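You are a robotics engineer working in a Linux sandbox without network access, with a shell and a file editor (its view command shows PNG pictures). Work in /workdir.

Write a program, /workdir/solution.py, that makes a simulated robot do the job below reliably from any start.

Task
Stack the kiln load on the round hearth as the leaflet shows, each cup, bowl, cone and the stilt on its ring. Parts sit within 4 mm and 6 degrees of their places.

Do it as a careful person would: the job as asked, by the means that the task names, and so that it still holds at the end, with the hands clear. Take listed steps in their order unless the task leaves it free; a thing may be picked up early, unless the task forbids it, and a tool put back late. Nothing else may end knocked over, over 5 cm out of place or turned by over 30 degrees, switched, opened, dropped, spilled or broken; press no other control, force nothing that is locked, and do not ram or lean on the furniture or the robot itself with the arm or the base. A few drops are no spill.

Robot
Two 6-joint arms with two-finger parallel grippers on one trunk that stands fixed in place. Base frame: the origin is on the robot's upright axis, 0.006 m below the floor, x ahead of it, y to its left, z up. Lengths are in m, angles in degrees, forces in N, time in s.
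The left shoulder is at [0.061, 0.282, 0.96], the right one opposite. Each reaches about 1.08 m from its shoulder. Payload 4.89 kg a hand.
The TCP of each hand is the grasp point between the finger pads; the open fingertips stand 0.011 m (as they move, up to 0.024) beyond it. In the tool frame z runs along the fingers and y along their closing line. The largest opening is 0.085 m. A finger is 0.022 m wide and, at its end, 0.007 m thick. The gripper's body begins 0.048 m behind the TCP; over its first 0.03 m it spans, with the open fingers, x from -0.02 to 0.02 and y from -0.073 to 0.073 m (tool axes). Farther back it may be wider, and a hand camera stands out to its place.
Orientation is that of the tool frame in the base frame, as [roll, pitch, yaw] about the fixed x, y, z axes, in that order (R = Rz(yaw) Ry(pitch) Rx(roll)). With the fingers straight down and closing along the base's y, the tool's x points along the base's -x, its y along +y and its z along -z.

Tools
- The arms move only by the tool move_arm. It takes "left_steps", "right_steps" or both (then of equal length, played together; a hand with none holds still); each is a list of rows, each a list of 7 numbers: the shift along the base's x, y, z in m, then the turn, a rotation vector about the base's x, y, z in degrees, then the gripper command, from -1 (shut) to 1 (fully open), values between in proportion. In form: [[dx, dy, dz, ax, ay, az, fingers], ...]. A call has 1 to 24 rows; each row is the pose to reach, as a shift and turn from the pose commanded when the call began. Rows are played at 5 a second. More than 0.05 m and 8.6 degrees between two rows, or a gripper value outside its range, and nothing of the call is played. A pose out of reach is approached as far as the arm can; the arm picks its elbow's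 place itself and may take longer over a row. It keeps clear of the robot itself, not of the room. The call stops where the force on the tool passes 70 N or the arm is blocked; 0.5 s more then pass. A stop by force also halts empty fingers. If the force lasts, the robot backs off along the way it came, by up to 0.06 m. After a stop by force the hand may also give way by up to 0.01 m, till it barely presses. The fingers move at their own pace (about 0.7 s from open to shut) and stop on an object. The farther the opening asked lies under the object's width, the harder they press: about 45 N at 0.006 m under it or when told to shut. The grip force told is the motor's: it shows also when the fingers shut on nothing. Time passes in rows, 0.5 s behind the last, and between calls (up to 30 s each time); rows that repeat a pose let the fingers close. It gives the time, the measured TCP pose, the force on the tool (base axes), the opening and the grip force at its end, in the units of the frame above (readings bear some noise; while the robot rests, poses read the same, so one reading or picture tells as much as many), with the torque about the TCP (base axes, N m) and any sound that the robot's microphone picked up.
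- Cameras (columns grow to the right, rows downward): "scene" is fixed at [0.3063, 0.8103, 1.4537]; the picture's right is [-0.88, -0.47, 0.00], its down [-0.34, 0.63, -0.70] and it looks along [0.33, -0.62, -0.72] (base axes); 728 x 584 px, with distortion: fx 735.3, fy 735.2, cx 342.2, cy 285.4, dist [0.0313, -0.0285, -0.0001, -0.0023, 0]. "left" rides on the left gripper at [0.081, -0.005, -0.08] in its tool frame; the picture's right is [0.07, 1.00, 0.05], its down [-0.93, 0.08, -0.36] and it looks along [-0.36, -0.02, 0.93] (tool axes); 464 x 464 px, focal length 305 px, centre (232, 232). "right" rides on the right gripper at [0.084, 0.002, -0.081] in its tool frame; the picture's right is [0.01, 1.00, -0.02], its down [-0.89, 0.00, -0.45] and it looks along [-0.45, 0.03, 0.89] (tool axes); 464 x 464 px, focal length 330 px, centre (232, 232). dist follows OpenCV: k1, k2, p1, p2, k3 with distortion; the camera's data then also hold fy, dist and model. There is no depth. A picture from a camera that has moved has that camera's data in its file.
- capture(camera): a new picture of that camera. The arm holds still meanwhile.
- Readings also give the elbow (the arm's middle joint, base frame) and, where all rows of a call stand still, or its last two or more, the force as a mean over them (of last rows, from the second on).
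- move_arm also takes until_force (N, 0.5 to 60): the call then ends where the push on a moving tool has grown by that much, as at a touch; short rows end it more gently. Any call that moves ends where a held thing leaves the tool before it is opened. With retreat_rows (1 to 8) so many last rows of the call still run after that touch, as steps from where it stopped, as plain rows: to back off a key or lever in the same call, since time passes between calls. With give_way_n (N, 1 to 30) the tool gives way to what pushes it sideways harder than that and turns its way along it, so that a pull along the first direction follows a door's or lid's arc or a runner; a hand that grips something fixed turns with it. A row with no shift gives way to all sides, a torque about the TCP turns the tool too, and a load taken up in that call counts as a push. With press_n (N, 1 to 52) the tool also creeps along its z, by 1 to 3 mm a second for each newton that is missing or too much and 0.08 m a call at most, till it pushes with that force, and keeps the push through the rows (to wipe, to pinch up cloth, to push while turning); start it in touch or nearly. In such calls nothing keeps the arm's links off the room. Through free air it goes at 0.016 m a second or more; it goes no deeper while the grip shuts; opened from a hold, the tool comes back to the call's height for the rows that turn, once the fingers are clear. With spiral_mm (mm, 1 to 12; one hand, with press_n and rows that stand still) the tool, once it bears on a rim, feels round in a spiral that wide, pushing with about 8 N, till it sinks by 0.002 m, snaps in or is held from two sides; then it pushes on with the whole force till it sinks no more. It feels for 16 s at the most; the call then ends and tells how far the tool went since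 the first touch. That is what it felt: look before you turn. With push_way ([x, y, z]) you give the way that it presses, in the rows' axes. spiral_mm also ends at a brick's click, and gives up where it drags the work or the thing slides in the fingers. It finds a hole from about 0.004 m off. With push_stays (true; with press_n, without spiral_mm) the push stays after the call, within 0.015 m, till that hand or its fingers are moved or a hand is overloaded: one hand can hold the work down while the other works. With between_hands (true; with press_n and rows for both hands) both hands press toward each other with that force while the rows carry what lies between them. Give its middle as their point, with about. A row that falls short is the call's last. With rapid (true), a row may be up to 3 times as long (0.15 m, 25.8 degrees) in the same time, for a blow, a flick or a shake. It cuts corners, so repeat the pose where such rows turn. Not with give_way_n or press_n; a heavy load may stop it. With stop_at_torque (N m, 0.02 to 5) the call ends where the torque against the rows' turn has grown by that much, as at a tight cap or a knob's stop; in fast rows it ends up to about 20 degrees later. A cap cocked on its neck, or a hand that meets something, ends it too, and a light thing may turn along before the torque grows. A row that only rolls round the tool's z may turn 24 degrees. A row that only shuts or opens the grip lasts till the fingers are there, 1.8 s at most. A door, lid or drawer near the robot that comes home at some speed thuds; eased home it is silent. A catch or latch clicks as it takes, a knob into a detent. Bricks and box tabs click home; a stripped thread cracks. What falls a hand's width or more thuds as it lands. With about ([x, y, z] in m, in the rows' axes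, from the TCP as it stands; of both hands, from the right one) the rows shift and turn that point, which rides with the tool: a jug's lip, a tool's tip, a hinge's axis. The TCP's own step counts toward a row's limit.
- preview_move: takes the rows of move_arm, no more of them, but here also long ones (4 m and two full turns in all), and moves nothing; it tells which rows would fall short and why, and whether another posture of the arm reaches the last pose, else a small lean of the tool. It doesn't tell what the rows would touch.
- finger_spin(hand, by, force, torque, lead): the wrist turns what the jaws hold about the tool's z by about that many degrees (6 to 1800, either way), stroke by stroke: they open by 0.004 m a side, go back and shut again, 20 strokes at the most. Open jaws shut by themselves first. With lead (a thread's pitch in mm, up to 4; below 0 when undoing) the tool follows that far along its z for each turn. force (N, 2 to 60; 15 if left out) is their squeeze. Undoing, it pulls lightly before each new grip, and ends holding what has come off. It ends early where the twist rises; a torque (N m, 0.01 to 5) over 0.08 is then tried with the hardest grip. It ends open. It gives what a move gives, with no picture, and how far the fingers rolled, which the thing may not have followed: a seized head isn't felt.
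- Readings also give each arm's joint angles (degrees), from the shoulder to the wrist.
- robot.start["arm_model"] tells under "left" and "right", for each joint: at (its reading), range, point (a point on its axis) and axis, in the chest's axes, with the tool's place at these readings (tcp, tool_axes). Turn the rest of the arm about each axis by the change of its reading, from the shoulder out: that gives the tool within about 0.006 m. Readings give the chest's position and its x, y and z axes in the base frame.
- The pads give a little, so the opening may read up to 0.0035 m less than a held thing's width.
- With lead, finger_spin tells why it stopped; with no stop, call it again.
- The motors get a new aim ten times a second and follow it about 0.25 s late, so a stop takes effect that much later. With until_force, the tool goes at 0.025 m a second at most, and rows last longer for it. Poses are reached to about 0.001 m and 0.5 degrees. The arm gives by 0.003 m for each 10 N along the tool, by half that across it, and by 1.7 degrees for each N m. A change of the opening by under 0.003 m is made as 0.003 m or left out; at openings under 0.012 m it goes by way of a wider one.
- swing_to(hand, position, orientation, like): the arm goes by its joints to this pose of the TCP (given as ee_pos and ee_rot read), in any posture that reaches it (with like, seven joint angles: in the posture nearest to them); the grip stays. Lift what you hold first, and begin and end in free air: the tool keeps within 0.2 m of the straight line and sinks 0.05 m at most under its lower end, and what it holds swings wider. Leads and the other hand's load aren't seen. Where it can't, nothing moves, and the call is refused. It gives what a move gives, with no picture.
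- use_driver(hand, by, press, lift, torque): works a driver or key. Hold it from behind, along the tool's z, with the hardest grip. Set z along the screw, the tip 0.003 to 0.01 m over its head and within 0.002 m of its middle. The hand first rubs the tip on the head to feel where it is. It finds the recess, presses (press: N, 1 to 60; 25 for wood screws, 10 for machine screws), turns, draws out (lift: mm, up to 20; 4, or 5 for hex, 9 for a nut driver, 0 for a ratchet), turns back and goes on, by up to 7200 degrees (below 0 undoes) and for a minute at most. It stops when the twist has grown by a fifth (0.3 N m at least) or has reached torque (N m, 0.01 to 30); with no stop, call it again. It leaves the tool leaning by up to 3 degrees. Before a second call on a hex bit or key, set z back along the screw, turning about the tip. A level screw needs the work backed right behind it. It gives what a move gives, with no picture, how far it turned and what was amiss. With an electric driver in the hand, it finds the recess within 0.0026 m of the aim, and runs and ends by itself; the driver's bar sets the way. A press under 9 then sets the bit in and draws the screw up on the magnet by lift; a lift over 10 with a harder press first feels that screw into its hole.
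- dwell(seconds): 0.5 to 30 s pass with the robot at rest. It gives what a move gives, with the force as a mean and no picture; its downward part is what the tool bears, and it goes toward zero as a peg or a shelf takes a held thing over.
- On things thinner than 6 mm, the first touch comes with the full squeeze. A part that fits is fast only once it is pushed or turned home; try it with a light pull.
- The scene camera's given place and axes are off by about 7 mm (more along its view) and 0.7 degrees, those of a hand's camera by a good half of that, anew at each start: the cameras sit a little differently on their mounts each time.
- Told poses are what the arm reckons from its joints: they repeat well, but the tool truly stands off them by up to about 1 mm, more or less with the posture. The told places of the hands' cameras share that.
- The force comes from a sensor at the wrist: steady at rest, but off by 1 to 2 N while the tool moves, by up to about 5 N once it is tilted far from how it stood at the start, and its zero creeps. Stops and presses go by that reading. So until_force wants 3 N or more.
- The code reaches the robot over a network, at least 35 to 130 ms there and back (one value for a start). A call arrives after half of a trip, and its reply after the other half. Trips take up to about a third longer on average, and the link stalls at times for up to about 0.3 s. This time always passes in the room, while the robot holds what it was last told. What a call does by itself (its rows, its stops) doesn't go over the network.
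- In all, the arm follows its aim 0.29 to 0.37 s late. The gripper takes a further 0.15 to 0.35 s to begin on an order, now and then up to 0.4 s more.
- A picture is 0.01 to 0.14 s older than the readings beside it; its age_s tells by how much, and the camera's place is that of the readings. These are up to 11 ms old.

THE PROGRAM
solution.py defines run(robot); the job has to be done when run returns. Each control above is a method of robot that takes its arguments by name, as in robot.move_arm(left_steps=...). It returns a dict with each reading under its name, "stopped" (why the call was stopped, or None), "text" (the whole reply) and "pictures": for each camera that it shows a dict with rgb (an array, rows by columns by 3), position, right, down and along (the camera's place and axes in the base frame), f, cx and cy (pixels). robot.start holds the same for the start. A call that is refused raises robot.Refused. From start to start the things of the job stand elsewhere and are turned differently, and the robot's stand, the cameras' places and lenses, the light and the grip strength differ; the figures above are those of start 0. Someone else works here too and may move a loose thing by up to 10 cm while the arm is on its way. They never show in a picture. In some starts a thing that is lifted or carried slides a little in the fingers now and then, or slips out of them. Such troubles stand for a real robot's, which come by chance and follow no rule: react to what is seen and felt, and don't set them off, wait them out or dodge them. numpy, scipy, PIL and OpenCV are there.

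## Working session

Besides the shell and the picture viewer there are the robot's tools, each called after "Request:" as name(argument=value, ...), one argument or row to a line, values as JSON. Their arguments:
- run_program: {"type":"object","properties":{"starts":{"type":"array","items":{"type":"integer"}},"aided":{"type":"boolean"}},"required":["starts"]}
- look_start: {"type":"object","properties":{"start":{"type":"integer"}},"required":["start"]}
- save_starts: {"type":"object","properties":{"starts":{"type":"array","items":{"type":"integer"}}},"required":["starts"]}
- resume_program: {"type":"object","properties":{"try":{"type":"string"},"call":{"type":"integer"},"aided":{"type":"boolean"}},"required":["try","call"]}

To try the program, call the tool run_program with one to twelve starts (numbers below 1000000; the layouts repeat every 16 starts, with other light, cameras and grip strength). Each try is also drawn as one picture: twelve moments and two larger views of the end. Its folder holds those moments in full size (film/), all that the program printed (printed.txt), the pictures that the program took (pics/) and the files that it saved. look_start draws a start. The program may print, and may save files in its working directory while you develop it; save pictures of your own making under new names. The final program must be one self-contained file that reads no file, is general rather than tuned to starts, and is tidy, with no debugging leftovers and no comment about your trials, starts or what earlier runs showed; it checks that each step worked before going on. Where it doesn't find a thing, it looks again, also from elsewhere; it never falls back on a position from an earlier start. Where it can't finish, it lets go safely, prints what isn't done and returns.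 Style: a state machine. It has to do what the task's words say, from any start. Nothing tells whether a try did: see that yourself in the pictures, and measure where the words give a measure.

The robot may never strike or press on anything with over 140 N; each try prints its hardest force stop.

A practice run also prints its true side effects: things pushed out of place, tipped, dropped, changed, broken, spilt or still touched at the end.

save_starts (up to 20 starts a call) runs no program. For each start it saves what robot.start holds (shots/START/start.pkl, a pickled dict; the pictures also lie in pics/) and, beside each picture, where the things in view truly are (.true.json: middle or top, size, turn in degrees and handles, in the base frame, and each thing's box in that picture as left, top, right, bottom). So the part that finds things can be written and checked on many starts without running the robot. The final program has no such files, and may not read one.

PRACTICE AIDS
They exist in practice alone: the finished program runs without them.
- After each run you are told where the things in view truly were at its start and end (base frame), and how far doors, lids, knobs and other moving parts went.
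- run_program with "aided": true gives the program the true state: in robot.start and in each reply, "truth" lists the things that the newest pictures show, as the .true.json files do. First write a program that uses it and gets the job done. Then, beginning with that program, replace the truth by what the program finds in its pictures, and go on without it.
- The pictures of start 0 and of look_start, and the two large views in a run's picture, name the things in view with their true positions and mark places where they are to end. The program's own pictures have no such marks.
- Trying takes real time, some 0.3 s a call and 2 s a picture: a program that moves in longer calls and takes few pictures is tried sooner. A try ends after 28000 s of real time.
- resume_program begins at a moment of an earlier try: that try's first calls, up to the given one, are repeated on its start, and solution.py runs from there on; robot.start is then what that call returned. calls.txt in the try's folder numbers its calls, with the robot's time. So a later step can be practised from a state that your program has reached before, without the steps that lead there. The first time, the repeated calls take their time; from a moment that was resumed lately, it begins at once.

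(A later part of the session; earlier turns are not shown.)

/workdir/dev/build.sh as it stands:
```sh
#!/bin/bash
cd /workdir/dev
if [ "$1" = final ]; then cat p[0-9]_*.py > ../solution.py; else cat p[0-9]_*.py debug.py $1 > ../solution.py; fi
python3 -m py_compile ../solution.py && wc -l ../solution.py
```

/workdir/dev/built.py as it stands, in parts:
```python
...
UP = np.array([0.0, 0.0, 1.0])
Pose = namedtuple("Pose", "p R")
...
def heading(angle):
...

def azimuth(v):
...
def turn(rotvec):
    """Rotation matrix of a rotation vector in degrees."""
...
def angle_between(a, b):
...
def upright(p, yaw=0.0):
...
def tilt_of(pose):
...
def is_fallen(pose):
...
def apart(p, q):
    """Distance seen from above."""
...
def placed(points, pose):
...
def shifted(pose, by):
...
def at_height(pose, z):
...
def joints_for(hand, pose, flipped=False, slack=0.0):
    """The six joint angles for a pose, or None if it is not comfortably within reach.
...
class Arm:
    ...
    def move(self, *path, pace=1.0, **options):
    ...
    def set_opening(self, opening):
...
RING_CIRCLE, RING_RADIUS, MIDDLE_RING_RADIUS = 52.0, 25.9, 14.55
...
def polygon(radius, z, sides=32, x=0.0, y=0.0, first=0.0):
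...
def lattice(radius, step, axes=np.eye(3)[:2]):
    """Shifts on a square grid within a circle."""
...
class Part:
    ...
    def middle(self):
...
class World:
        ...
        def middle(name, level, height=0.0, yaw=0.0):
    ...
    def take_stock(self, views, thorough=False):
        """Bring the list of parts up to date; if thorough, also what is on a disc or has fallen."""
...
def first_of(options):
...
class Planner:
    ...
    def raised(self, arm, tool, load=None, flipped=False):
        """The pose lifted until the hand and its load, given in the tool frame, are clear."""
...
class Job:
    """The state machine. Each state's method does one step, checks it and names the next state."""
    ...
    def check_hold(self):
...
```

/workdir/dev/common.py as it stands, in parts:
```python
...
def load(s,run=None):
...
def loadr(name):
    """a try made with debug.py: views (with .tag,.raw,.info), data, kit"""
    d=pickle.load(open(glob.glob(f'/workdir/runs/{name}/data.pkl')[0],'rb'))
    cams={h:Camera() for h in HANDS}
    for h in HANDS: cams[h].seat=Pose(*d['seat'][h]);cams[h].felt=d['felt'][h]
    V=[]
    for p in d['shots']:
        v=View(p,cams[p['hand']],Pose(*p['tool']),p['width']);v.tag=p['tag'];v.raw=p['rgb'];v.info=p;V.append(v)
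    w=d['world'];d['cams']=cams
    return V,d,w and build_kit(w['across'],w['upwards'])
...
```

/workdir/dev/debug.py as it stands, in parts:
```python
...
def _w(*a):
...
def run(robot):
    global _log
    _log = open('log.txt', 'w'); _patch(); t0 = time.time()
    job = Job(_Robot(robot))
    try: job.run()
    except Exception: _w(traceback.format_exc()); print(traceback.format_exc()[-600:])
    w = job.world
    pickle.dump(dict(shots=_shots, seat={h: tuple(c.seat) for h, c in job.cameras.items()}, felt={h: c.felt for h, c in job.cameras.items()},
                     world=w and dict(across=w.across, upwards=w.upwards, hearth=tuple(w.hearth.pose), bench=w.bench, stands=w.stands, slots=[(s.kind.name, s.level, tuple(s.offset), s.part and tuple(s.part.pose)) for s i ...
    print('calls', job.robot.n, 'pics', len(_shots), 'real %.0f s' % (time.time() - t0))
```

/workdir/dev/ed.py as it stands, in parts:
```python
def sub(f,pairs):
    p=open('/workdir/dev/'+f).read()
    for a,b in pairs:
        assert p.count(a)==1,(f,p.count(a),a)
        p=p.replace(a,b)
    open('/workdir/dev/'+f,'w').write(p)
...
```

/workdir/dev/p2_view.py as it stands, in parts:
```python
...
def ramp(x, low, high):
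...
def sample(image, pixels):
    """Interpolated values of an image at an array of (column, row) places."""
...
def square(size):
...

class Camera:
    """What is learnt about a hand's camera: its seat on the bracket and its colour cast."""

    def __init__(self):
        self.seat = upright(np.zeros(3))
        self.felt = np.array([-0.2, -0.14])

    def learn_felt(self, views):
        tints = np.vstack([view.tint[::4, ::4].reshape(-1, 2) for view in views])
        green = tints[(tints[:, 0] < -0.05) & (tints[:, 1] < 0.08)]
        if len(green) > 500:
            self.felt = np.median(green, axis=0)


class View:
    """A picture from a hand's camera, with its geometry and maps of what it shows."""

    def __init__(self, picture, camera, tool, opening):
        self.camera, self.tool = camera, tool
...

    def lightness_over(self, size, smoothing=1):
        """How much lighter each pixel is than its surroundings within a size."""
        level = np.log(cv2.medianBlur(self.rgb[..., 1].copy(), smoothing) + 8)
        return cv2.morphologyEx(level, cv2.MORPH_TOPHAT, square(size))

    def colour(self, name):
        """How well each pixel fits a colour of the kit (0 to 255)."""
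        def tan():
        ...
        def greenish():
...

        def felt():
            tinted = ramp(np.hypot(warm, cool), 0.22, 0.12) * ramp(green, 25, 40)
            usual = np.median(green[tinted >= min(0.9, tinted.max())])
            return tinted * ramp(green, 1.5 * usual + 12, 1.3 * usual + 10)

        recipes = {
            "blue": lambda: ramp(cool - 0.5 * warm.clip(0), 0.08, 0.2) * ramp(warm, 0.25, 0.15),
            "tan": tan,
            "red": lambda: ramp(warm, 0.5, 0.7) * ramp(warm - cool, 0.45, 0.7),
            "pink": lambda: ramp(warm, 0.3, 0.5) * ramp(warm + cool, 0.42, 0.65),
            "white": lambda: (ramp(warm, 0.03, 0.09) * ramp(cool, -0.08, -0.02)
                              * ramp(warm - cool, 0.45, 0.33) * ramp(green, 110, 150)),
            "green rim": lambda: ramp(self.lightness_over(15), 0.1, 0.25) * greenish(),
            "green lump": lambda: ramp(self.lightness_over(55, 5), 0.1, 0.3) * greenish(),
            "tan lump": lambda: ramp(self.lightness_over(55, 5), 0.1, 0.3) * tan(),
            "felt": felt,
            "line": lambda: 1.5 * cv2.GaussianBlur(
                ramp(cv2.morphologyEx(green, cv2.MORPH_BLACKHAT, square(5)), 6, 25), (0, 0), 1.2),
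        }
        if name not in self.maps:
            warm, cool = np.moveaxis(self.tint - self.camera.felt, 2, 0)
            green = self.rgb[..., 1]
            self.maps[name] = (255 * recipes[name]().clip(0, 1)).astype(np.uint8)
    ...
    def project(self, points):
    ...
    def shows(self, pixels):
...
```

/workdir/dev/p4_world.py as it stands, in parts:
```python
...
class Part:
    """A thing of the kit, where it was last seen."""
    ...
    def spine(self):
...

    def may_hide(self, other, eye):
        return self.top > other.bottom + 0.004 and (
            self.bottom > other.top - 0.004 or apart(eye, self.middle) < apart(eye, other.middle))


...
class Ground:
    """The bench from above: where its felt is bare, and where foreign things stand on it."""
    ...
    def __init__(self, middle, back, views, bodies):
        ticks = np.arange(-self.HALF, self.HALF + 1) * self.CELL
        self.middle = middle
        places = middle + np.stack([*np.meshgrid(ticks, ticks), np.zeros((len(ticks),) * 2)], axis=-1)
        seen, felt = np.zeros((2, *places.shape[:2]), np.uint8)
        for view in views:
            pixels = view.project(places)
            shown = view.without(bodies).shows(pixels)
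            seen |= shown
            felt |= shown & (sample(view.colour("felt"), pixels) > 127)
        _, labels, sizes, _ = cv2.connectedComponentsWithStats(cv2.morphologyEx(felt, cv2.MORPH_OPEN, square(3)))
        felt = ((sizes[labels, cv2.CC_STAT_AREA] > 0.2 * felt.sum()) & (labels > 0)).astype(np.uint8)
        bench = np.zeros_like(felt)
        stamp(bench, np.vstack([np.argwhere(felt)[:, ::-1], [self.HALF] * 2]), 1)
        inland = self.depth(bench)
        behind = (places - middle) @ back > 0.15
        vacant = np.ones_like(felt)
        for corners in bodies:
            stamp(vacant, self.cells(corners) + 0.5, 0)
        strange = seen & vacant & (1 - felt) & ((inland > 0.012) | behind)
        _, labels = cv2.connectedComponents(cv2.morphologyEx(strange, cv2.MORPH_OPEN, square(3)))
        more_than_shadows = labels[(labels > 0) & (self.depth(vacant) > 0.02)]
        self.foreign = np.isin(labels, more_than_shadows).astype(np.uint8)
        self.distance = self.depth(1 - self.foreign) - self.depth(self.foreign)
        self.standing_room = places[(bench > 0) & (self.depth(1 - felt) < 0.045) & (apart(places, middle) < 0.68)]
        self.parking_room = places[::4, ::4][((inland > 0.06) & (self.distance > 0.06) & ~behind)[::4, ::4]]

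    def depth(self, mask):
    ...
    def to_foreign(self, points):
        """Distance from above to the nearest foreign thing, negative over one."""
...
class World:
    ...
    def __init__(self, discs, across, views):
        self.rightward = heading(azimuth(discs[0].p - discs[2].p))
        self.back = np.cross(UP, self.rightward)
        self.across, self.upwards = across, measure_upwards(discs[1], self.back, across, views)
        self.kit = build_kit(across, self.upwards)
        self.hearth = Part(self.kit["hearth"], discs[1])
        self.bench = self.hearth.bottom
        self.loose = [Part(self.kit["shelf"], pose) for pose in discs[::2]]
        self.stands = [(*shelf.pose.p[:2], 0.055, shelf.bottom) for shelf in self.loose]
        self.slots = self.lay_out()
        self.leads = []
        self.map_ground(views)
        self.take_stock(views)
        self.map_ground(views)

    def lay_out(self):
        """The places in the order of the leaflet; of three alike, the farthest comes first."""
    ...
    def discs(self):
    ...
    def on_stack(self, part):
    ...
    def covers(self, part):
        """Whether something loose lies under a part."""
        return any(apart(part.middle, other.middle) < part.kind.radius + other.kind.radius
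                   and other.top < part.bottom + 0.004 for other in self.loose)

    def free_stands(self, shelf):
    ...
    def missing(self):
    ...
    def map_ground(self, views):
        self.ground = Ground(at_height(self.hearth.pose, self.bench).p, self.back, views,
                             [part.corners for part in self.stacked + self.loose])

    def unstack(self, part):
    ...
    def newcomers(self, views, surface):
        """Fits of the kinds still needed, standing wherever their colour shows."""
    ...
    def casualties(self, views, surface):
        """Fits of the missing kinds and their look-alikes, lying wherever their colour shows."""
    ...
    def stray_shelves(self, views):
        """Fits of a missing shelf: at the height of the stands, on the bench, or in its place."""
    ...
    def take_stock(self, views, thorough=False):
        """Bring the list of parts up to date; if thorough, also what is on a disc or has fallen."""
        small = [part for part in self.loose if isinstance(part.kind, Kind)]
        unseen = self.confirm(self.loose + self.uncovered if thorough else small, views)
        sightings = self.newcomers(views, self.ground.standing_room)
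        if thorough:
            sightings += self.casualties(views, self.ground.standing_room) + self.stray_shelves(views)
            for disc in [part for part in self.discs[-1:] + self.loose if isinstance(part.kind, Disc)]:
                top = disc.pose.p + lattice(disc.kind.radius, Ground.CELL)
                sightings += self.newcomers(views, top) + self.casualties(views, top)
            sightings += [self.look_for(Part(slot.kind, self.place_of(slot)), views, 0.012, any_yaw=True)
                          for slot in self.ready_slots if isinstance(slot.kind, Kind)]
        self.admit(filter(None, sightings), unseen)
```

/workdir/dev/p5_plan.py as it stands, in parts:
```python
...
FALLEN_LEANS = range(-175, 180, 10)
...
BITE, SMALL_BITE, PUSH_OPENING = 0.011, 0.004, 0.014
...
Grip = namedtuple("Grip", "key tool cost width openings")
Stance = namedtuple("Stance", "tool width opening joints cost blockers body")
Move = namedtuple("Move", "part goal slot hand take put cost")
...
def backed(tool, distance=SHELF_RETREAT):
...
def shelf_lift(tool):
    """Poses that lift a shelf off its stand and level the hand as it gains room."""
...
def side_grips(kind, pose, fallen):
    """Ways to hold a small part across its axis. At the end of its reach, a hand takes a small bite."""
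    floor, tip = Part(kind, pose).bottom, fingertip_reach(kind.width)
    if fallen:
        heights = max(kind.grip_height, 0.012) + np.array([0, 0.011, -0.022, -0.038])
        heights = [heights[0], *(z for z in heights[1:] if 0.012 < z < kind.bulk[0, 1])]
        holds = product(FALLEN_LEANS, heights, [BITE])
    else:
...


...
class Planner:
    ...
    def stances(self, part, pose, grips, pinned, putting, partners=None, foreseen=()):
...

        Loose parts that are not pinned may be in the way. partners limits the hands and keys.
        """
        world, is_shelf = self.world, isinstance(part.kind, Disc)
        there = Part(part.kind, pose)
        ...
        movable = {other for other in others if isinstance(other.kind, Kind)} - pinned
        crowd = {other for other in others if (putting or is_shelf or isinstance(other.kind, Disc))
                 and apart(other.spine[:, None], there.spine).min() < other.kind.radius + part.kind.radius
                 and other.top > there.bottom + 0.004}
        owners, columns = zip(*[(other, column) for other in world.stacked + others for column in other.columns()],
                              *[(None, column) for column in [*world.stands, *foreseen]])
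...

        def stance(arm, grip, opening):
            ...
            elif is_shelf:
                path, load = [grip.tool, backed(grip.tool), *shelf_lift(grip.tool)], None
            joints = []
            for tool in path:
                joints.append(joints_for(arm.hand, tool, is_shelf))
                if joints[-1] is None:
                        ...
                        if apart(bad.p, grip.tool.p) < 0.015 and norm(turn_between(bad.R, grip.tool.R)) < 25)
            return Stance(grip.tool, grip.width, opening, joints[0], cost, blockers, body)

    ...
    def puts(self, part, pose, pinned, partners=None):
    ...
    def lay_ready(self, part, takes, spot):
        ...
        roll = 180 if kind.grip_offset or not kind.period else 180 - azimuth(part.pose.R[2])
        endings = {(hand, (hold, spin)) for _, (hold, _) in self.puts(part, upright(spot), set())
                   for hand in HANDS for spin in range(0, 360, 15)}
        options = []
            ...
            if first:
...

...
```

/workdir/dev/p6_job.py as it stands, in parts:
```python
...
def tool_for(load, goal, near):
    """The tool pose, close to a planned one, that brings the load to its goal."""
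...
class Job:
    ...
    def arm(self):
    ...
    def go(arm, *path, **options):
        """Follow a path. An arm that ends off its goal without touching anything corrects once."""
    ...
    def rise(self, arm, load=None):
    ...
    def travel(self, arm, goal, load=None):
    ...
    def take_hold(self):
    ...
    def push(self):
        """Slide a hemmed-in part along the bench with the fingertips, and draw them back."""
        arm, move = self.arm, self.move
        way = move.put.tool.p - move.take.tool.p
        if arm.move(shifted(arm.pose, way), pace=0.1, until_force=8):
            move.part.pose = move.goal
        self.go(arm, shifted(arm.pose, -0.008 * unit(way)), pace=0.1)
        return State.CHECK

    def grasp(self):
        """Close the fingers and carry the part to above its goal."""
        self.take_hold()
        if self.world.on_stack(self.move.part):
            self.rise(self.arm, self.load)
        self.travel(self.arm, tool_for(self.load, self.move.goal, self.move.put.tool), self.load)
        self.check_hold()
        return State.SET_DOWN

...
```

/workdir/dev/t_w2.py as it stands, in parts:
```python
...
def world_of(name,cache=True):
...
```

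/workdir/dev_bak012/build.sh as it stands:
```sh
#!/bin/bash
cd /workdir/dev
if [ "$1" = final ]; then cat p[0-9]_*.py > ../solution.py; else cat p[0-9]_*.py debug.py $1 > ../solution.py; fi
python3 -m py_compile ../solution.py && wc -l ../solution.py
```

```bash
cd /workdir/dev; export OMP_NUM_THREADS=1; cat > /tmp/e3.py <<'E'
import sys;sys.path.insert(0,'/workdir/dev')
from ed import *
sub('p2_view.py',[
("        self.felt = np.array([-0.2, -0.14])\n","        self.felt, self.white = np.array([-0.2, -0.14]), np.zeros(2)\n"),
('''            self.felt = np.median(green, axis=0)
''','''            self.felt = np.median(green, axis=0)

    def learn_white(self, views, points):
        pairs = [(view, view.project(points)) for view in views if view.camera is self]
        self.white = np.median(np.vstack([sample(view.tint, pixels)[view.shows(pixels)]
                                          for view, pixels in pairs]), axis=0)
'''),
('''    def lightness_over(self, size, smoothing=1):
        """How much lighter each pixel is than its surroundings within a size."""
        level = np.log(cv2.medianBlur(self.rgb[..., 1].copy(), smoothing) + 8)
        return cv2.morphologyEx(level, cv2.MORPH_TOPHAT, square(size))

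''',''),
('''class Camera:''','''def standing_out(grey, size, smoothing=1):
    """How clearly each pixel is lighter than its surroundings within a size (0 to 1)."""
    level = np.log(cv2.medianBlur(grey.astype(np.float32), smoothing) + 8)
    return ramp(cv2.morphologyEx(level, cv2.MORPH_TOPHAT, square(size)), 0.1, 0.3 if smoothing > 1 else 0.25)


class Camera:'''),
('''        def felt():
''','''        def green_lump():
            glazed = greenish() * ramp((self.camera.white - self.tint).sum(axis=2), 0.07, 0.14)
            dull = np.quantile(green[glazed >= min(0.9, glazed.max())], 0.5)
            return glazed * standing_out(np.where(glazed > 0.5, green, green.clip(0, dull)), 55, 5)

        def felt():
'''),
('ramp(self.lightness_over(15), 0.1, 0.25) * greenish()','standing_out(green, 15) * greenish()'),
('lambda: ramp(self.lightness_over(55, 5), 0.1, 0.3) * greenish()','green_lump'),
('ramp(self.lightness_over(55, 5), 0.1, 0.3) * tan()','standing_out(green, 55, 5) * tan()'),
])
sub('p2_view.py',[('''def standing_out(grey, size, smoothing=1):''','''def standing_out(grey, size, smoothing, contrast):'''),
("0.1, 0.3 if smoothing > 1 else 0.25)","0.1, contrast)"),("standing_out(green, 15)","standing_out(green, 15, 1, 0.25)"),
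("standing_out(green, 55, 5)","standing_out(green, 55, 5, 0.3)"),("dull)), 55, 5)","dull)), 55, 5, 0.3)"),
("np.quantile(green[glazed >= min(0.9, glazed.max())], 0.5)","np.median(green[glazed >= min(0.9, glazed.max())])")])
sub('p4_world.py',[
("places[(bench > 0) & (self.depth(1 - felt) < 0.045) & (apart(places, middle) < 0.68)]","places[(inland > 0.008) & (self.depth(1 - felt) < 0.045) & (apart(places, middle) < 0.68)]"),
('''        self.leads = []
        self.map_ground(views)
''','''        self.leads = []
        rings = np.vstack([placed(polygon(RING_CIRCLE * across, 0, 3, first=60), disc) for disc in discs])
        for camera in {view.camera for view in views}:
            camera.learn_white(views, rings)
        self.map_ground(views)
'''),
('''        """Whether something loose lies under a part."""
        return any(apart(part.middle, other.middle) < part.kind.radius + other.kind.radius
                   and other.top < part.bottom + 0.004 for other in self.loose)
''','''        """Whether a shelf overhangs a loose part, or hems in one that has fallen."""
        return isinstance(part.kind, Disc) and any(
            part.overhang(other) > (-0.03 if is_fallen(other.pose) else 0)
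            for other in self.loose if isinstance(other.kind, Kind))
'''),
('''    def may_hide(self''','''    def overhang(self, other):
        """How far the two reach into each other, seen from above."""
        if isinstance(self.kind, Disc):
            return self.kind.radius - apart(placed(other.kind.skin, other.pose), self.middle).min()
        return self.kind.radius + other.kind.radius - apart(self.spine[:, None], other.spine).min()

    def may_hide(self'''),
('''        self.ground = Ground(at_height(self.hearth.pose, self.bench).p, self.back, views,
                             [part.corners for part in self.stacked + self.loose])
''','''        """With the whole kit accounted for, no part need be sought where something else stands."""
        ground = self.ground = Ground(at_height(self.hearth.pose, self.bench).p, self.back, views,
                                      [part.corners for part in self.stacked + self.loose])
        if not self.missing():
            ground.standing_room = ground.standing_room[ground.to_foreign(ground.standing_room) > -0.008]
'''),
('''        sightings = self.newcomers(views, self.ground.standing_room)
        if thorough:
            sightings += self.casualties(views, self.ground.standing_room) + self.stray_shelves(views)
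            for disc in [part for part in self.discs[-1:] + self.loose if isinstance(part.kind, Disc)]:
                top = disc.pose.p + lattice(disc.kind.radius, Ground.CELL)
                sightings += self.newcomers(views, top) + self.casualties(views, top)
            sightings += [self''','''        tops = [part.pose.p + lattice(part.kind.radius, Ground.CELL) for part in self.discs[-1:] + self.loose
                if thorough and isinstance(part.kind, Disc)]
        sightings = []
        for surface in [self.ground.standing_room, *tops]:
            found = self.newcomers(views, surface) + (self.casualties(views, surface) if thorough else [])
            sightings += [seen for seen in filter(None, found)
                          if apart(surface, placed(seen.kind.middle, seen.pose)).min() < 0.007]
        if thorough:
            sightings += self.stray_shelves(views)
            sightings += [self'''),
])
sub('p5_plan.py',[
("holds = product(FALLEN_LEANS, heights, [BITE])","holds = [*product(FALLEN_LEANS, heights, [BITE]), *product(FALLEN_LEANS, heights[:1], [SMALL_BITE])]"),
('''for _, (hold, _) in self.puts(part, upright(spot), set())
                   for hand in HANDS for spin in range(0, 360, 15)}''','''for hand, (hold, _) in self.puts(part, upright(spot), pinned)
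                   for spin in range(0, 360, 15)}'''),
('"tool width opening joints cost blockers body")','"tool width opening way_out joints cost blockers body")'),
('''        crowd = {other for other in others if (putting or is_shelf or isinstance(other.kind, Disc))
                 and apart(other.spine[:, None], there.spine).min() < other.kind.radius + part.kind.radius
                 and other.top > there.bottom + 0.004}
''','''        way_out = np.zeros(3)
        for shelf in [other for other in others if isinstance(other.kind, Disc) and not (putting or is_shelf)]:
            if shelf.top > there.bottom + 0.004 and shelf.overhang(there) > 0:
                way_out = (1.5 * shelf.overhang(there) + 0.004) * heading(azimuth(there.middle - shelf.middle))
        there = Part(part.kind, shifted(pose, way_out))
        crowd = {other for other in others + [world.hearth] if (putting or is_shelf or way_out.any())
                 and other.overhang(there) > 0 and other.top > there.bottom + 0.004}
'''),
('''                path, load = [grip.tool, backed(grip.tool), *shelf_lift(grip.tool)], None
''','''                path, load = [grip.tool, backed(grip.tool), *shelf_lift(grip.tool)], None
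            elif grip.width and way_out.any():
                path.append(shifted(grip.tool, way_out))
'''),
("Stance(grip.tool, grip.width, opening, joints[0]","Stance(grip.tool, grip.width, opening, way_out, joints[0]"),
('''partners limits the hands and keys.
''','''partners limits the hands and keys.
        A part under a shelf's rim has to be drawn out sideways before it is lifted.
'''),
])
sub('p6_job.py',[
('''        self.take_hold()
        if self.world.on_stack(self.move.part):
            self.rise(self.arm, self.load)
        self.travel(self.arm, tool_for(self.load, self.move.goal, self.move.put.tool), self.load)
''','''        arm, move = self.arm, self.move
        self.take_hold()
        if move.take.way_out.any():
            move.part.pose = shifted(move.part.pose, move.take.way_out)
            self.go(arm, shifted(arm.pose, move.take.way_out + 0.001 * UP), pace=0.1)
        if self.world.on_stack(move.part):
            self.rise(arm, self.load)
        self.travel(arm, tool_for(self.load, move.goal, move.put.tool), self.load)
'''),
])
sub('debug.py',[("felt={h: c.felt for h, c in job.cameras.items()},","felt={h: c.felt for h, c in job.cameras.items()}, white={h: c.white for h, c in job.cameras.items()},")])
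E
python3 /tmp/e3.py; cat t_w2.py | head -30; python3 t_why2.py 013_start20 012_start10 012_start18 | grep -v "^      " & python3 t_roll.py "[7,81,91]"; wait
```

```text
from common import *
def world_of(name,cache=True):
    V,d,kit=loadr(name)
    for c in d['cams'].values(): c.seat=upright(np.zeros(3))
    hi=[v for v in V if v.tag=='find_discs'];su=[v for v in V if v.tag=='survey']
    row=find_disc_row(hi)
    return World(*calibrate(row,hi+su),hi+su),V,d
if __name__=='__main__':
  for name in sys.argv[1:]:
    t=time.time();w,V,d=world_of(name)
    T=truths(V[:26])
    cup=[x for x in T if 'cup' in x['name']][0]
    print(name,'across %.4f up %.4f (true %.4f) bench %.1f (true %.1f)'%(w.across*1e3,w.upwards*1e3,cup['size'][2]/55.5*1e3,w.bench*1e3,1e3*(cup['centre'][2]-cup['size'][2]/2)),{k.name:n for k,n in w.missing().items()},'%.0fs'%(time.time()-t))
013_start20 cone [ 0.762  -0.4757  0.8126] -9.667842282183514 1 14
(array([ 0.5949, -0.4267,  0.8126]), 89.90616008738291, []) 6.480005979537964
012_start10 cup [ 0.7859 -0.0381  0.6622] -63.450183932691615 14 14
(array([0.745 , 0.0132, 0.6612]), 87.7941880353978, []) 8.066571950912476
012_start18 pot [0.9926 0.0829 0.7456] 179.71408099380054 0 14
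None 0.24593138694763184
012_start18 cup [0.7938 0.3494 0.7416] 155.9890255503299 21 14
(array([0.702 , 0.1231, 0.7411]), 89.93885463178793, []) 8.43248987197876
7 L7 step17 pot t108 9s PARK-pot:r t108/0.7 PARK-pot:l t0/1.8
81 L1 step0 cone t108 14s . . . . . . . . FAIL hearth 52 shelf 136 foreign 72 at [0.99 0.17]
91 L11 step12 short prop t90 17s PARK-shor:l t90/2.3 PARK-shor:l t0/1.1
```

```bash
cd /workdir/dev; export OMP_NUM_THREADS=1; cat > t_srch.py <<'E'
from t_w2 import *
def restore(w,info):
    w.loose=[Part(w.kit[n],Pose(*p)) for n,p in info['loose']]
    st=[Part(w.kit[n],Pose(*p)) for n,p in info['stacked'][1:]]
    for sl in w.slots:
        sl.part=first_of(p for p in st if p.kind is sl.kind)
        if sl.part: st.remove(sl.part)
if __name__=='__main__':
  for name in sys.argv[1:]:
    w,V,d=world_of(name);S=[i for i,v in enumerate(V) if v.tag=='search'];print(name,{k.name:n for k,n in w.missing().items()})
    for i in S[::2]:
        restore(w,V[i].info);b=list(w.loose);t=time.time();w.take_stock(V[i:i+2],True)
        print('  ',i,'%.1fs'%(time.time()-t),'+',[(p.kind.name,p.middle.round(3).tolist(),round(tilt_of(p.pose))) for p in w.loose if p not in b],'-',[p.kind.name for p in b if p not in w.loose],'missing',[k.name for k in w.missing()],flush=True)
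    del w,V,d
E
python3 t_srch.py 013_start26 > /tmp/c1 2>&1 & python3 t_srch.py 011_start8 012_start11 012_start18 > /tmp/c2 2>&1; wait; cat /tmp/c1 /tmp/c2
```

```text
013_start26 {}
   28 6.2s + [('cone', [0.718, 0.066, 0.664], 0)] - [] missing []
   32 6.3s + [('cone', [0.712, 0.042, 0.655], 91)] - [] missing []
   37 7.4s + [('cone', [0.744, 0.057, 0.655], 91)] - [] missing []
   71 11.9s + [('tall prop', [0.925, -0.42, 0.685], 0)] - [] missing []
   89 9.8s + [('bowl', [0.71, 0.23, 0.66], 0)] - [] missing []
   101 5.7s + [] - [] missing ['bowl']
   103 4.8s + [] - [] missing ['bowl']
   105 23.8s + [('stilt', [0.719, -0.214, 0.652], 0)] - ['stilt'] missing ['bowl']
   107 0.5s + [] - [] missing []
   111 7.0s + [] - [] missing ['bowl']
   115 5.6s + [('bowl', [1.137, -0.259, 0.666], 72)] - [] missing []
   119 6.3s + [] - [] missing ['bowl']
   121 8.7s + [] - [] missing ['bowl']
   123 13.1s + [] - [] missing ['bowl']
   125 3.1s + [] - [] missing []
   127 3.2s + [] - [] missing []
011_start8 {}
   69 6.4s + [('bowl', [0.7, 0.077, 0.737], 72)] - [] missing []
   102 9.4s + [('stilt', [0.826, 0.017, 0.721], 178)] - [] missing []
   109 17.3s + [('stilt', [0.824, 0.016, 0.721], 180)] - [] missing []
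   115 8.8s + [('stilt', [0.74, -0.026, 0.73], 91)] - [] missing []
012_start11 {'stilt': 1}
   26 19.8s + [] - [] missing ['stilt']
   28 16.6s + [] - [] missing ['stilt']
   30 10.2s + [] - [] missing ['stilt']
   32 14.4s + [] - [] missing ['stilt']
   34 3.4s + [] - [] missing ['stilt']
   36 9.0s + [] - [] missing ['stilt']
   38 19.0s + [] - [] missing ['stilt']
   40 33.4s + [('stilt', [0.893, -0.271, 0.756], 0)] - [] missing []
   78 6.1s + [('stilt', [0.671, -0.349, 0.756], 0)] - [] missing []
012_start18 {}
   28 9.6s + [('pot', [0.993, 0.084, 0.746], 110)] - [] missing []
   44 6.1s + [('cup', [0.794, 0.35, 0.742], 90)] - [] missing []
   46 3.9s + [] - [] missing []
   48 4.2s + [] - [] missing []
```

```bash
cd /workdir/dev; export OMP_NUM_THREADS=1; sed -i 's/ground.to_foreign(ground.standing_room) > -0.008/ground.to_foreign(ground.standing_room) > 0.004/' p4_world.py; cat > x_drop.py <<'E'


# ---- development: exercise the recovery code with own drops
def _exercise():
    grasp = Job.grasp
    st = dict(plan=None)
    def grasp2(self):
        if st['plan'] is None:
            r = st['r'] = np.random.default_rng(int(abs(self.robot.start['left_ee_pos'][0]) * 1e4 + abs(self.world.bench) * 1e6))
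            st['plan'] = {r.choice([0, 1, 2, 3, 8]), r.choice([9, 10, 11]), r.choice([16, 17])}
        n = 18 - len(self.world.open_slots)
        if n in st['plan'] and self.move.slot:
            st['plan'].remove(n)
            self.take_hold(); arm = self.arm; w = self.world
            up = self.planner.raised(arm, arm.pose, self.load); arm.move(up, pace=0.5)
            up = shifted(up, 0.03 * w.back)
            ok = [p for p in (Pose(up.p, turn(np.cross(UP, heading(azimuth(w.back) + st['r'].uniform(-70, 70))) * 20) @ up.R) for _ in range(9))
                  if joints_for(arm.hand, p) is not None and angle_between(p.R[:, 2], -UP) < 45]
            if ok: arm.move(ok[0], pace=0.5)
            arm.set_opening(0.085); _w('   >> OWN DROP', self.load.kind.name)
            self.check_hold()
        return grasp(self)
    Job.grasp = grasp2
    grasp2.__code__ = grasp2.__code__.replace(co_name='grasp')
_exercise()
E
./build.sh x_drop.py; (nohup python3 t_plan.py "[5,6,7]" > /tmp/r1 2>&1 &) ; (nohup python3 t_plan.py "[8,9,10]" > /tmp/r2 2>&1 &)
```

```text
2377 ../solution.py
```

Request:
run_program(
  starts=[24,25,27,28,29,30,31,35],
  aided=true,
)

```text
start 24: the program ran to its end; ended at 1236 s after 484 calls; force stops 0; side effects: none; picture: runs/014_start24/film.png
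truly, at the start (base frame, m): witness cone middle [0.785, 0.142, 0.736], turned 105.0 degrees; raw-glazed cup middle [0.562, -0.383, 0.741], turned -111.0 degrees; tall kiln prop middle [0.764, -0.008, 0.758], turned -89.0 degrees; raw-glazed cup middle [0.615, -0.271, 0.741], turned -123.0 degrees; tall kiln prop middle [0.871, 0.295, 0.758], turned -17.0 degrees; raw-glazed cup middle [0.622, -0.107, 0.741], turned -88.0 degrees; tall kiln prop middle [0.624, -0.47, 0.758], turned -159.0 degrees; kiln shelf middle [0.909, 0.105, 0.752], turned -136.0 degrees; witness cone middle [0.695, -0.19, 0.736], turned 146.0 degrees; raw-glazed bowl middle [0.733, 0.252, 0.731], turned 16.0 degrees; short kiln prop middle [0.693, 0.141, 0.751], turned -100.0 degrees; raw-glazed bowl middle [0.566, -0.454, 0.731], turned 167.0 degrees; short kiln prop middle [0.656, -0.334, 0.751], turned -84.0 degrees; raw-glazed bowl middle [0.668, 0.067, 0.731], turned -97.0 degrees; short kiln prop middle [0.757, 0.315, 0.751], turned -92.0 degrees; kiln shelf middle [0.822, -0.413, 0.752], turned -91.0 degrees
truly, at the end (base frame, m): raw-glazed cup middle [0.8, -0.138, 0.771], turned -94.0 degrees; raw-glazed cup middle [0.892, -0.134, 0.771], turned -87.0 degrees; tall kiln prop middle [0.845, -0.095, 0.787], turned -118.0 degrees; kiln shelf middle [0.848, -0.163, 0.882], turned -118.0 degrees; short kiln prop middle [0.907, -0.193, 0.859], turned -130.0 degrees; short kiln prop middle [0.845, -0.094, 0.859], turned -73.0 degrees; short kiln prop middle [0.79, -0.198, 0.859], turned -136.0 degrees; kiln shelf middle [0.847, -0.161, 0.817], turned -118.0 degrees; kiln stilt middle [0.851, -0.165, 0.895], turned -118.0 degrees; raw-glazed pot middle [0.847, -0.161, 0.923], turned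 -104.0 degrees
GRASP: the cone is not in the fingers
GRASP: the bowl is not in the fingers
GRASP: the stilt is not in the fingers
The kiln load is stacked.
calls 484 pics 120 real 1185 s

start 25: the program ran to its end; ended at 1316 s after 522 calls; force stops 0; side effects: none; picture: runs/014_start25/film.png
truly, at the start (base frame, m): witness cone middle [0.636, 0.307, 0.667], turned 82.0 degrees; raw-glazed cup middle [0.71, 0.131, 0.672], turned 112.0 degrees; tall kiln prop middle [0.727, -0.091, 0.686], turned -61.0 degrees; raw-glazed cup middle [0.751, 0.059, 0.672], turned -150.0 degrees; tall kiln prop middle [0.623, 0.223, 0.686], turned 137.0 degrees; raw-glazed cup middle [0.646, 0.384, 0.672], turned 113.0 degrees; tall kiln prop middle [0.785, -0.103, 0.686], turned 57.0 degrees; kiln shelf middle [0.877, 0.358, 0.684], turned -106.0 degrees; witness cone middle [0.758, -0.035, 0.667], turned 176.0 degrees; raw-glazed bowl middle [0.705, 0.328, 0.662], turned -148.0 degrees; short kiln prop middle [0.859, -0.232, 0.68], turned -88.0 degrees; raw-glazed bowl middle [0.745, -0.171, 0.662], turned 101.0 degrees; short kiln prop middle [0.627, 0.437, 0.68], turned 89.0 degrees; raw-glazed bowl middle [0.776, -0.242, 0.662], turned -29.0 degrees; short kiln prop middle [0.813, -0.134, 0.68], turned -50.0 degrees; kiln shelf middle [0.966, -0.139, 0.684], turned -51.0 degrees
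truly, at the end (base frame, m): raw-glazed cup middle [0.949, 0.105, 0.698], turned 5.0 degrees; tall kiln prop middle [0.983, 0.156, 0.712], turned 145.0 degrees; raw-glazed cup middle [0.861, 0.137, 0.698], turned 62.0 degrees; tall kiln prop middle [0.891, 0.083, 0.712], turned 35.0 degrees; kiln shelf middle [0.917, 0.146, 0.797], turned -81.0 degrees; short kiln prop middle [0.891, 0.084, 0.776], turned -79.0 degrees; raw-glazed bowl middle [0.95, 0.105, 0.758], turned 108.0 degrees; short kiln prop middle [0.983, 0.156, 0.776], turned 67.0 degrees; raw-glazed bowl middle [0.863, 0.139, 0.758], turned -171.0 degrees; short kiln prop middle [0.875, 0.199, 0.776], turned 33.0 degrees; kiln shelf middle [0.916, 0.147, 0.739], turned -82.0 degrees; kiln stilt middle [0.915, 0.141, 0.808], turned 160.0 degrees; raw-glazed pot middle [0.916, 0.145, 0.834], turned 49.0 degrees; mould foot middle [0.586, 0.683, 0.661], turned -66.0 degrees
GRASP: the cup is not in the fingers
GRASP: the bowl is not in the fingers
GRASP: the stilt is not in the fingers
The kiln load is stacked.
calls 522 pics 128 real 1220 s

start 27: the program ran to its end; ended at 1377 s after 518 calls; force stops 0; side effects: none; picture: runs/014_start27/film.png
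truly, at the start (base frame, m): witness cone middle [0.726, 0.183, 0.77], turned 63.0 degrees; raw-glazed cup middle [0.716, -0.142, 0.776], turned -140.0 degrees; tall kiln prop middle [0.703, -0.259, 0.793], turned 138.0 degrees; raw-glazed cup middle [0.728, -0.204, 0.776], turned -108.0 degrees; tall kiln prop middle [0.681, -0.006, 0.793], turned -86.0 degrees; raw-glazed cup middle [0.662, -0.303, 0.776], turned 173.0 degrees; tall kiln prop middle [0.827, 0.288, 0.793], turned -122.0 degrees; kiln shelf middle [0.97, 0.164, 0.79], turned -122.0 degrees; witness cone middle [0.73, -0.002, 0.77], turned -62.0 degrees; raw-glazed bowl middle [0.637, -0.212, 0.765], turned 0.0 degrees; short kiln prop middle [0.799, 0.052, 0.786], turned -54.0 degrees; raw-glazed bowl middle [0.643, -0.058, 0.765], turned -159.0 degrees; short kiln prop middle [0.786, 0.151, 0.786], turned -62.0 degrees; raw-glazed bowl middle [0.707, -0.458, 0.765], turned 175.0 degrees; short kiln prop middle [0.609, -0.387, 0.786], turned 90.0 degrees; kiln shelf middle [0.907, -0.36, 0.79], turned -57.0 degrees
truly, at the end (base frame, m): raw-glazed cup middle [0.952, -0.051, 0.807], turned -165.0 degrees; raw-glazed cup middle [0.879, -0.128, 0.807], turned -171.0 degrees; tall kiln prop middle [0.881, -0.057, 0.824], turned -166.0 degrees; kiln shelf middle [0.939, -0.111, 0.922], turned 166.0 degrees; short kiln prop middle [1.014, -0.089, 0.898], turned -68.0 degrees; raw-glazed bowl middle [0.954, -0.051, 0.877], turned -158.0 degrees; short kiln prop middle [0.88, -0.056, 0.898], turned -60.0 degrees; short kiln prop middle [0.921, -0.187, 0.898], turned 106.0 degrees; kiln shelf middle [0.939, -0.11, 0.855], turned -74.0 degrees; kiln stilt middle [0.935, -0.108, 0.935], turned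 46.0 degrees; raw-glazed pot middle [0.938, -0.112, 0.965], turned 69.0 degrees
GRASP: the cup is not in the fingers
GRASP: the bowl is not in the fingers
GRASP: the stilt is not in the fingers
The kiln load is stacked.
calls 518 pics 134 real 1364 s

start 28: the program ran to its end; ended at 1165 s after 476 calls; force stops 0; side effects: none; picture: runs/014_start28/film.png
truly, at the start (base frame, m): witness cone middle [0.724, -0.514, 0.743], turned -130.0 degrees; raw-glazed cup middle [0.722, -0.339, 0.749], turned 146.0 degrees; tall kiln prop middle [0.73, -0.604, 0.766], turned -45.0 degrees; raw-glazed cup middle [0.675, -0.382, 0.749], turned 77.0 degrees; tall kiln prop middle [0.813, -0.031, 0.766], turned -41.0 degrees; raw-glazed cup middle [0.763, -0.261, 0.749], turned 69.0 degrees; tall kiln prop middle [0.763, 0.017, 0.766], turned 97.0 degrees; kiln shelf middle [1.018, -0.021, 0.762], turned -117.0 degrees; witness cone middle [0.655, -0.65, 0.743], turned -177.0 degrees; raw-glazed bowl middle [0.844, 0.089, 0.738], turned -85.0 degrees; short kiln prop middle [0.74, -0.441, 0.759], turned -175.0 degrees; raw-glazed bowl middle [0.861, 0.187, 0.738], turned 15.0 degrees; short kiln prop middle [0.793, 0.136, 0.759], turned -16.0 degrees; raw-glazed bowl middle [0.659, -0.572, 0.738], turned 91.0 degrees; short kiln prop middle [0.783, -0.177, 0.759], turned -71.0 degrees; kiln shelf middle [0.887, -0.555, 0.762], turned -70.0 degrees
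truly, at the end (base frame, m): raw-glazed cup middle [0.969, -0.281, 0.78], turned 95.0 degrees; tall kiln prop middle [0.913, -0.238, 0.797], turned -68.0 degrees; raw-glazed cup middle [0.864, -0.289, 0.78], turned -1.0 degrees; kiln shelf middle [0.919, -0.314, 0.896], turned -116.0 degrees; short kiln prop middle [0.987, -0.347, 0.872], turned -171.0 degrees; raw-glazed bowl middle [0.865, -0.287, 0.851], turned -151.0 degrees; short kiln prop middle [0.913, -0.238, 0.872], turned -41.0 degrees; raw-glazed bowl middle [0.969, -0.28, 0.851], turned 126.0 degrees; short kiln prop middle [0.856, -0.357, 0.872], turned -82.0 degrees; kiln shelf middle [0.919, -0.314, 0.828], turned -116.0 degrees; kiln stilt middle [0.918, -0.309, 0.91], turned 4.0 degrees; raw-glazed pot middle [0.919, -0.313, 0.94], turned -76.0 degrees
GRASP: the cup is not in the fingers
GRASP: the bowl is not in the fingers
GRASP: the pot is not in the fingers
The kiln load is stacked.
calls 476 pics 118 real 1134 s

start 29: the program ran to its end; ended at 1359 s after 517 calls; force stops 0; side effects: none; picture: runs/014_start29/film.png
truly, at the start (base frame, m): witness cone middle [0.735, 0.113, 0.802], turned -89.0 degrees; raw-glazed cup middle [0.645, 0.12, 0.808], turned -94.0 degrees; tall kiln prop middle [0.657, 0.197, 0.825], turned 106.0 degrees; raw-glazed cup middle [0.805, 0.417, 0.808], turned -24.0 degrees; tall kiln prop middle [0.718, -0.254, 0.825], turned -5.0 degrees; raw-glazed cup middle [0.71, -0.162, 0.808], turned 21.0 degrees; tall kiln prop middle [0.757, 0.392, 0.825], turned -156.0 degrees; kiln shelf middle [0.92, 0.268, 0.822], turned -127.0 degrees; witness cone middle [0.655, -0.14, 0.802], turned 151.0 degrees; raw-glazed bowl middle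 [0.67, -0.335, 0.796], turned -65.0 degrees; short kiln prop middle [0.766, -0.322, 0.817], turned 180.0 degrees; raw-glazed bowl middle [0.643, -0.07, 0.796], turned -41.0 degrees; short kiln prop middle [0.656, 0.31, 0.817], turned 95.0 degrees; raw-glazed bowl middle [0.741, -0.406, 0.796], turned 172.0 degrees; short kiln prop middle [0.721, 0.239, 0.817], turned 102.0 degrees; kiln shelf middle [0.943, -0.276, 0.822], turned -75.0 degrees
truly, at the end (base frame, m): kiln shelf middle [0.889, -0.032, 0.955], turned -146.0 degrees; raw-glazed bowl middle [0.864, -0.083, 0.91], turned -45.0 degrees; short kiln prop middle [0.818, -0.037, 0.931], turned -162.0 degrees; short kiln prop middle [0.929, -0.091, 0.931], turned 69.0 degrees; short kiln prop middle [0.92, 0.032, 0.931], turned 92.0 degrees; kiln shelf middle [0.889, -0.031, 0.887], turned -25.0 degrees; kiln stilt middle [0.891, -0.036, 0.968], turned -146.0 degrees; raw-glazed pot middle [0.888, -0.032, 0.998], turned -111.0 degrees; mould half middle [0.772, 0.634, 0.81], turned -92.0 degrees
GRASP: the cup is not in the fingers
GRASP: the bowl is not in the fingers
GRASP: the stilt is not in the fingers
The kiln load is stacked.
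calls 517 pics 123 real 1193 s

start 30: the program ran to its end; ended at 759 s after 280 calls; force stops 1, the hardest at 89 N; side effects: none; picture: runs/014_start30/film.png
truly, at the start (base frame, m): witness cone middle [0.787, 0.209, 0.753], turned 156.0 degrees; raw-glazed cup middle [0.701, 0.181, 0.758], turned -139.0 degrees; tall kiln prop middle [0.737, 0.235, 0.773], turned -150.0 degrees; raw-glazed cup middle [0.54, -0.031, 0.758], turned 86.0 degrees; tall kiln prop middle [0.856, 0.229, 0.773], turned 178.0 degrees; raw-glazed cup middle [0.453, -0.091, 0.758], turned 120.0 degrees; tall kiln prop middle [0.942, 0.329, 0.773], turned 41.0 degrees; kiln shelf middle [0.908, 0.1, 0.77], turned -173.0 degrees; witness cone middle [0.38, -0.087, 0.753], turned -71.0 degrees; raw-glazed bowl middle [0.579, 0.086, 0.748], turned -109.0 degrees; short kiln prop middle [0.818, 0.337, 0.766], turned 126.0 degrees; raw-glazed bowl middle [0.471, -0.004, 0.748], turned -147.0 degrees; short kiln prop middle [0.805, 0.249, 0.766], turned 103.0 degrees; raw-glazed bowl middle [0.409, -0.136, 0.748], turned 122.0 degrees; short kiln prop middle [0.541, 0.034, 0.766], turned -41.0 degrees; kiln shelf middle [0.618, -0.218, 0.77], turned -130.0 degrees
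truly, at the end (base frame, m): witness cone middle [0.774, 0.218, 0.753], turned 151.0 degrees; raw-glazed cup middle [0.821, -0.054, 0.785], turned 69.0 degrees; tall kiln prop middle [0.792, -0.108, 0.801], turned -170.0 degrees; raw-glazed cup middle [0.737, -0.016, 0.785], turned 77.0 degrees; tall kiln prop middle [0.68, -0.067, 0.801], turned 96.0 degrees; tall kiln prop middle [0.767, 0.01, 0.801], turned 25.0 degrees; kiln shelf middle [0.854, 0.162, 0.757], turned -157.0 degrees; raw-glazed bowl middle [0.579, 0.086, 0.748], turned -109.0 degrees; short kiln prop middle [0.818, 0.337, 0.766], turned 126.0 degrees; raw-glazed bowl middle [0.471, -0.004, 0.748], turned -147.0 degrees; short kiln prop middle [0.805, 0.249, 0.766], turned 103.0 degrees; raw-glazed bowl middle [0.409, -0.136, 0.748], turned 122.0 degrees; short kiln prop middle [0.541, 0.034, 0.766], turned -41.0 degrees; kiln shelf middle [0.735, -0.053, 0.831], turned -137.0 degrees; kiln stilt middle [0.632, 0.026, 0.74], turned -72.0 degrees; raw-glazed pot middle [0.642, 0.131, 0.752], turned -136.0 degrees
GRASP: the cup is not in the fingers
APPROACH: stopped in row 24 (right hand): the force on the tool passed its limit at 89 N (the readings are from after the stop)
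Not done: 1 x cone over the lower shelf, 3 x bowl over the lower shelf, 3 x short prop over the lower shelf, 1 x shelf over the lower shelf, 1 x stilt over the upper shelf, 1 x pot over the upper shelf
calls 280 pics 76 real 855 s

start 31: the program ran to its end; ended at 1278 s after 503 calls; force stops 0; side effects: none; picture: runs/014_start31/film.png
truly, at the start (base frame, m): witness cone middle [0.646, -0.273, 0.787], turned -171.0 degrees; raw-glazed cup middle [0.679, -0.106, 0.793], turned 32.0 degrees; tall kiln prop middle [0.643, -0.524, 0.809], turned -36.0 degrees; raw-glazed cup middle [0.557, -0.419, 0.793], turned -19.0 degrees; tall kiln prop middle [0.878, 0.251, 0.809], turned -148.0 degrees; raw-glazed cup middle [0.67, 0.049, 0.793], turned 44.0 degrees; tall kiln prop middle [0.666, -0.331, 0.809], turned 70.0 degrees; kiln shelf middle [0.917, 0.065, 0.807], turned -143.0 degrees; witness cone middle [0.709, 0.225, 0.787], turned -80.0 degrees; raw-glazed bowl middle [0.592, -0.184, 0.782], turned 4.0 degrees; short kiln prop middle [0.769, 0.273, 0.802], turned -55.0 degrees; raw-glazed bowl middle [0.6, -0.32, 0.782], turned 167.0 degrees; short kiln prop middle [0.647, -0.432, 0.802], turned -87.0 degrees; raw-glazed bowl middle [0.535, -0.505, 0.782], turned -27.0 degrees; short kiln prop middle [0.736, -0.02, 0.802], turned 138.0 degrees; kiln shelf middle [0.796, -0.467, 0.807], turned -73.0 degrees
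truly, at the end (base frame, m): raw-glazed cup middle [0.837, -0.087, 0.823], turned -45.0 degrees; tall kiln prop middle [0.773, -0.106, 0.84], turned 180.0 degrees; tall kiln prop middle [0.899, -0.111, 0.84], turned 83.0 degrees; kiln shelf middle [0.836, -0.145, 0.938], turned 177.0 degrees; short kiln prop middle [0.773, -0.105, 0.914], turned -88.0 degrees; raw-glazed bowl middle [0.838, -0.087, 0.893], turned -166.0 degrees; short kiln prop middle [0.9, -0.111, 0.914], turned -60.0 degrees; short kiln prop middle [0.831, -0.218, 0.914], turned 121.0 degrees; kiln shelf middle [0.835, -0.145, 0.871], turned -63.0 degrees; kiln stilt middle [0.834, -0.149, 0.951], turned 177.0 degrees; raw-glazed pot middle [0.836, -0.144, 0.981], turned 147.0 degrees
GRASP: the cup is not in the fingers
GRASP: the bowl is not in the fingers
GRASP: the pot is not in the fingers
The kiln load is stacked.
calls 503 pics 123 real 1208 s

start 35: the program ran to its end; ended at 1230 s after 492 calls; force stops 0; side effects: none; picture: runs/014_start35/film.png
truly, at the start (base frame, m): witness cone middle [0.787, -0.041, 0.72], turned -131.0 degrees; raw-glazed cup middle [0.65, -0.449, 0.726], turned 68.0 degrees; tall kiln prop middle [0.735, -0.474, 0.742], turned -123.0 degrees; raw-glazed cup middle [0.977, 0.131, 0.726], turned 174.0 degrees; tall kiln prop middle [0.663, -0.355, 0.742], turned 79.0 degrees; raw-glazed cup middle [0.746, 0.116, 0.726], turned 106.0 degrees; tall kiln prop middle [0.739, -0.383, 0.742], turned -119.0 degrees; kiln shelf middle [0.945, -0.021, 0.736], turned -110.0 degrees; witness cone middle [0.821, 0.046, 0.72], turned -103.0 degrees; raw-glazed bowl middle [0.711, -0.082, 0.715], turned 135.0 degrees; short kiln prop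 middle [0.751, -0.146, 0.735], turned 50.0 degrees; raw-glazed bowl middle [0.747, 0.035, 0.715], turned -9.0 degrees; short kiln prop middle [0.799, -0.556, 0.735], turned -31.0 degrees; raw-glazed bowl middle [0.677, -0.517, 0.715], turned -134.0 degrees; short kiln prop middle [0.807, 0.148, 0.735], turned 161.0 degrees; kiln shelf middle [0.897, -0.454, 0.736], turned -76.0 degrees
truly, at the end (base frame, m): raw-glazed cup middle [0.826, -0.213, 0.755], turned 142.0 degrees; tall kiln prop middle [0.86, -0.163, 0.771], turned 93.0 degrees; raw-glazed cup middle [0.913, -0.192, 0.755], turned 76.0 degrees; kiln shelf middle [0.876, -0.226, 0.801], turned -106.0 degrees; raw-glazed bowl middle [0.827, -0.211, 0.823], turned 134.0 degrees; short kiln prop middle [0.829, -0.271, 0.843], turned 108.0 degrees; raw-glazed bowl middle [0.913, -0.191, 0.823], turned -26.0 degrees; short kiln prop middle [0.939, -0.245, 0.843], turned -2.0 degrees; short kiln prop middle [0.86, -0.163, 0.843], turned 145.0 degrees; kiln shelf middle [0.877, -0.225, 0.866], turned -106.0 degrees; kiln stilt middle [0.874, -0.228, 0.878], turned 133.0 degrees; raw-glazed pot middle [0.877, -0.225, 0.907], turned -110.0 degrees
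GRASP: the cone is not in the fingers
GRASP: the bowl is not in the fingers
GRASP: the pot is not in the fingers
The kiln load is stacked.
calls 492 pics 121 real 1163 s
```

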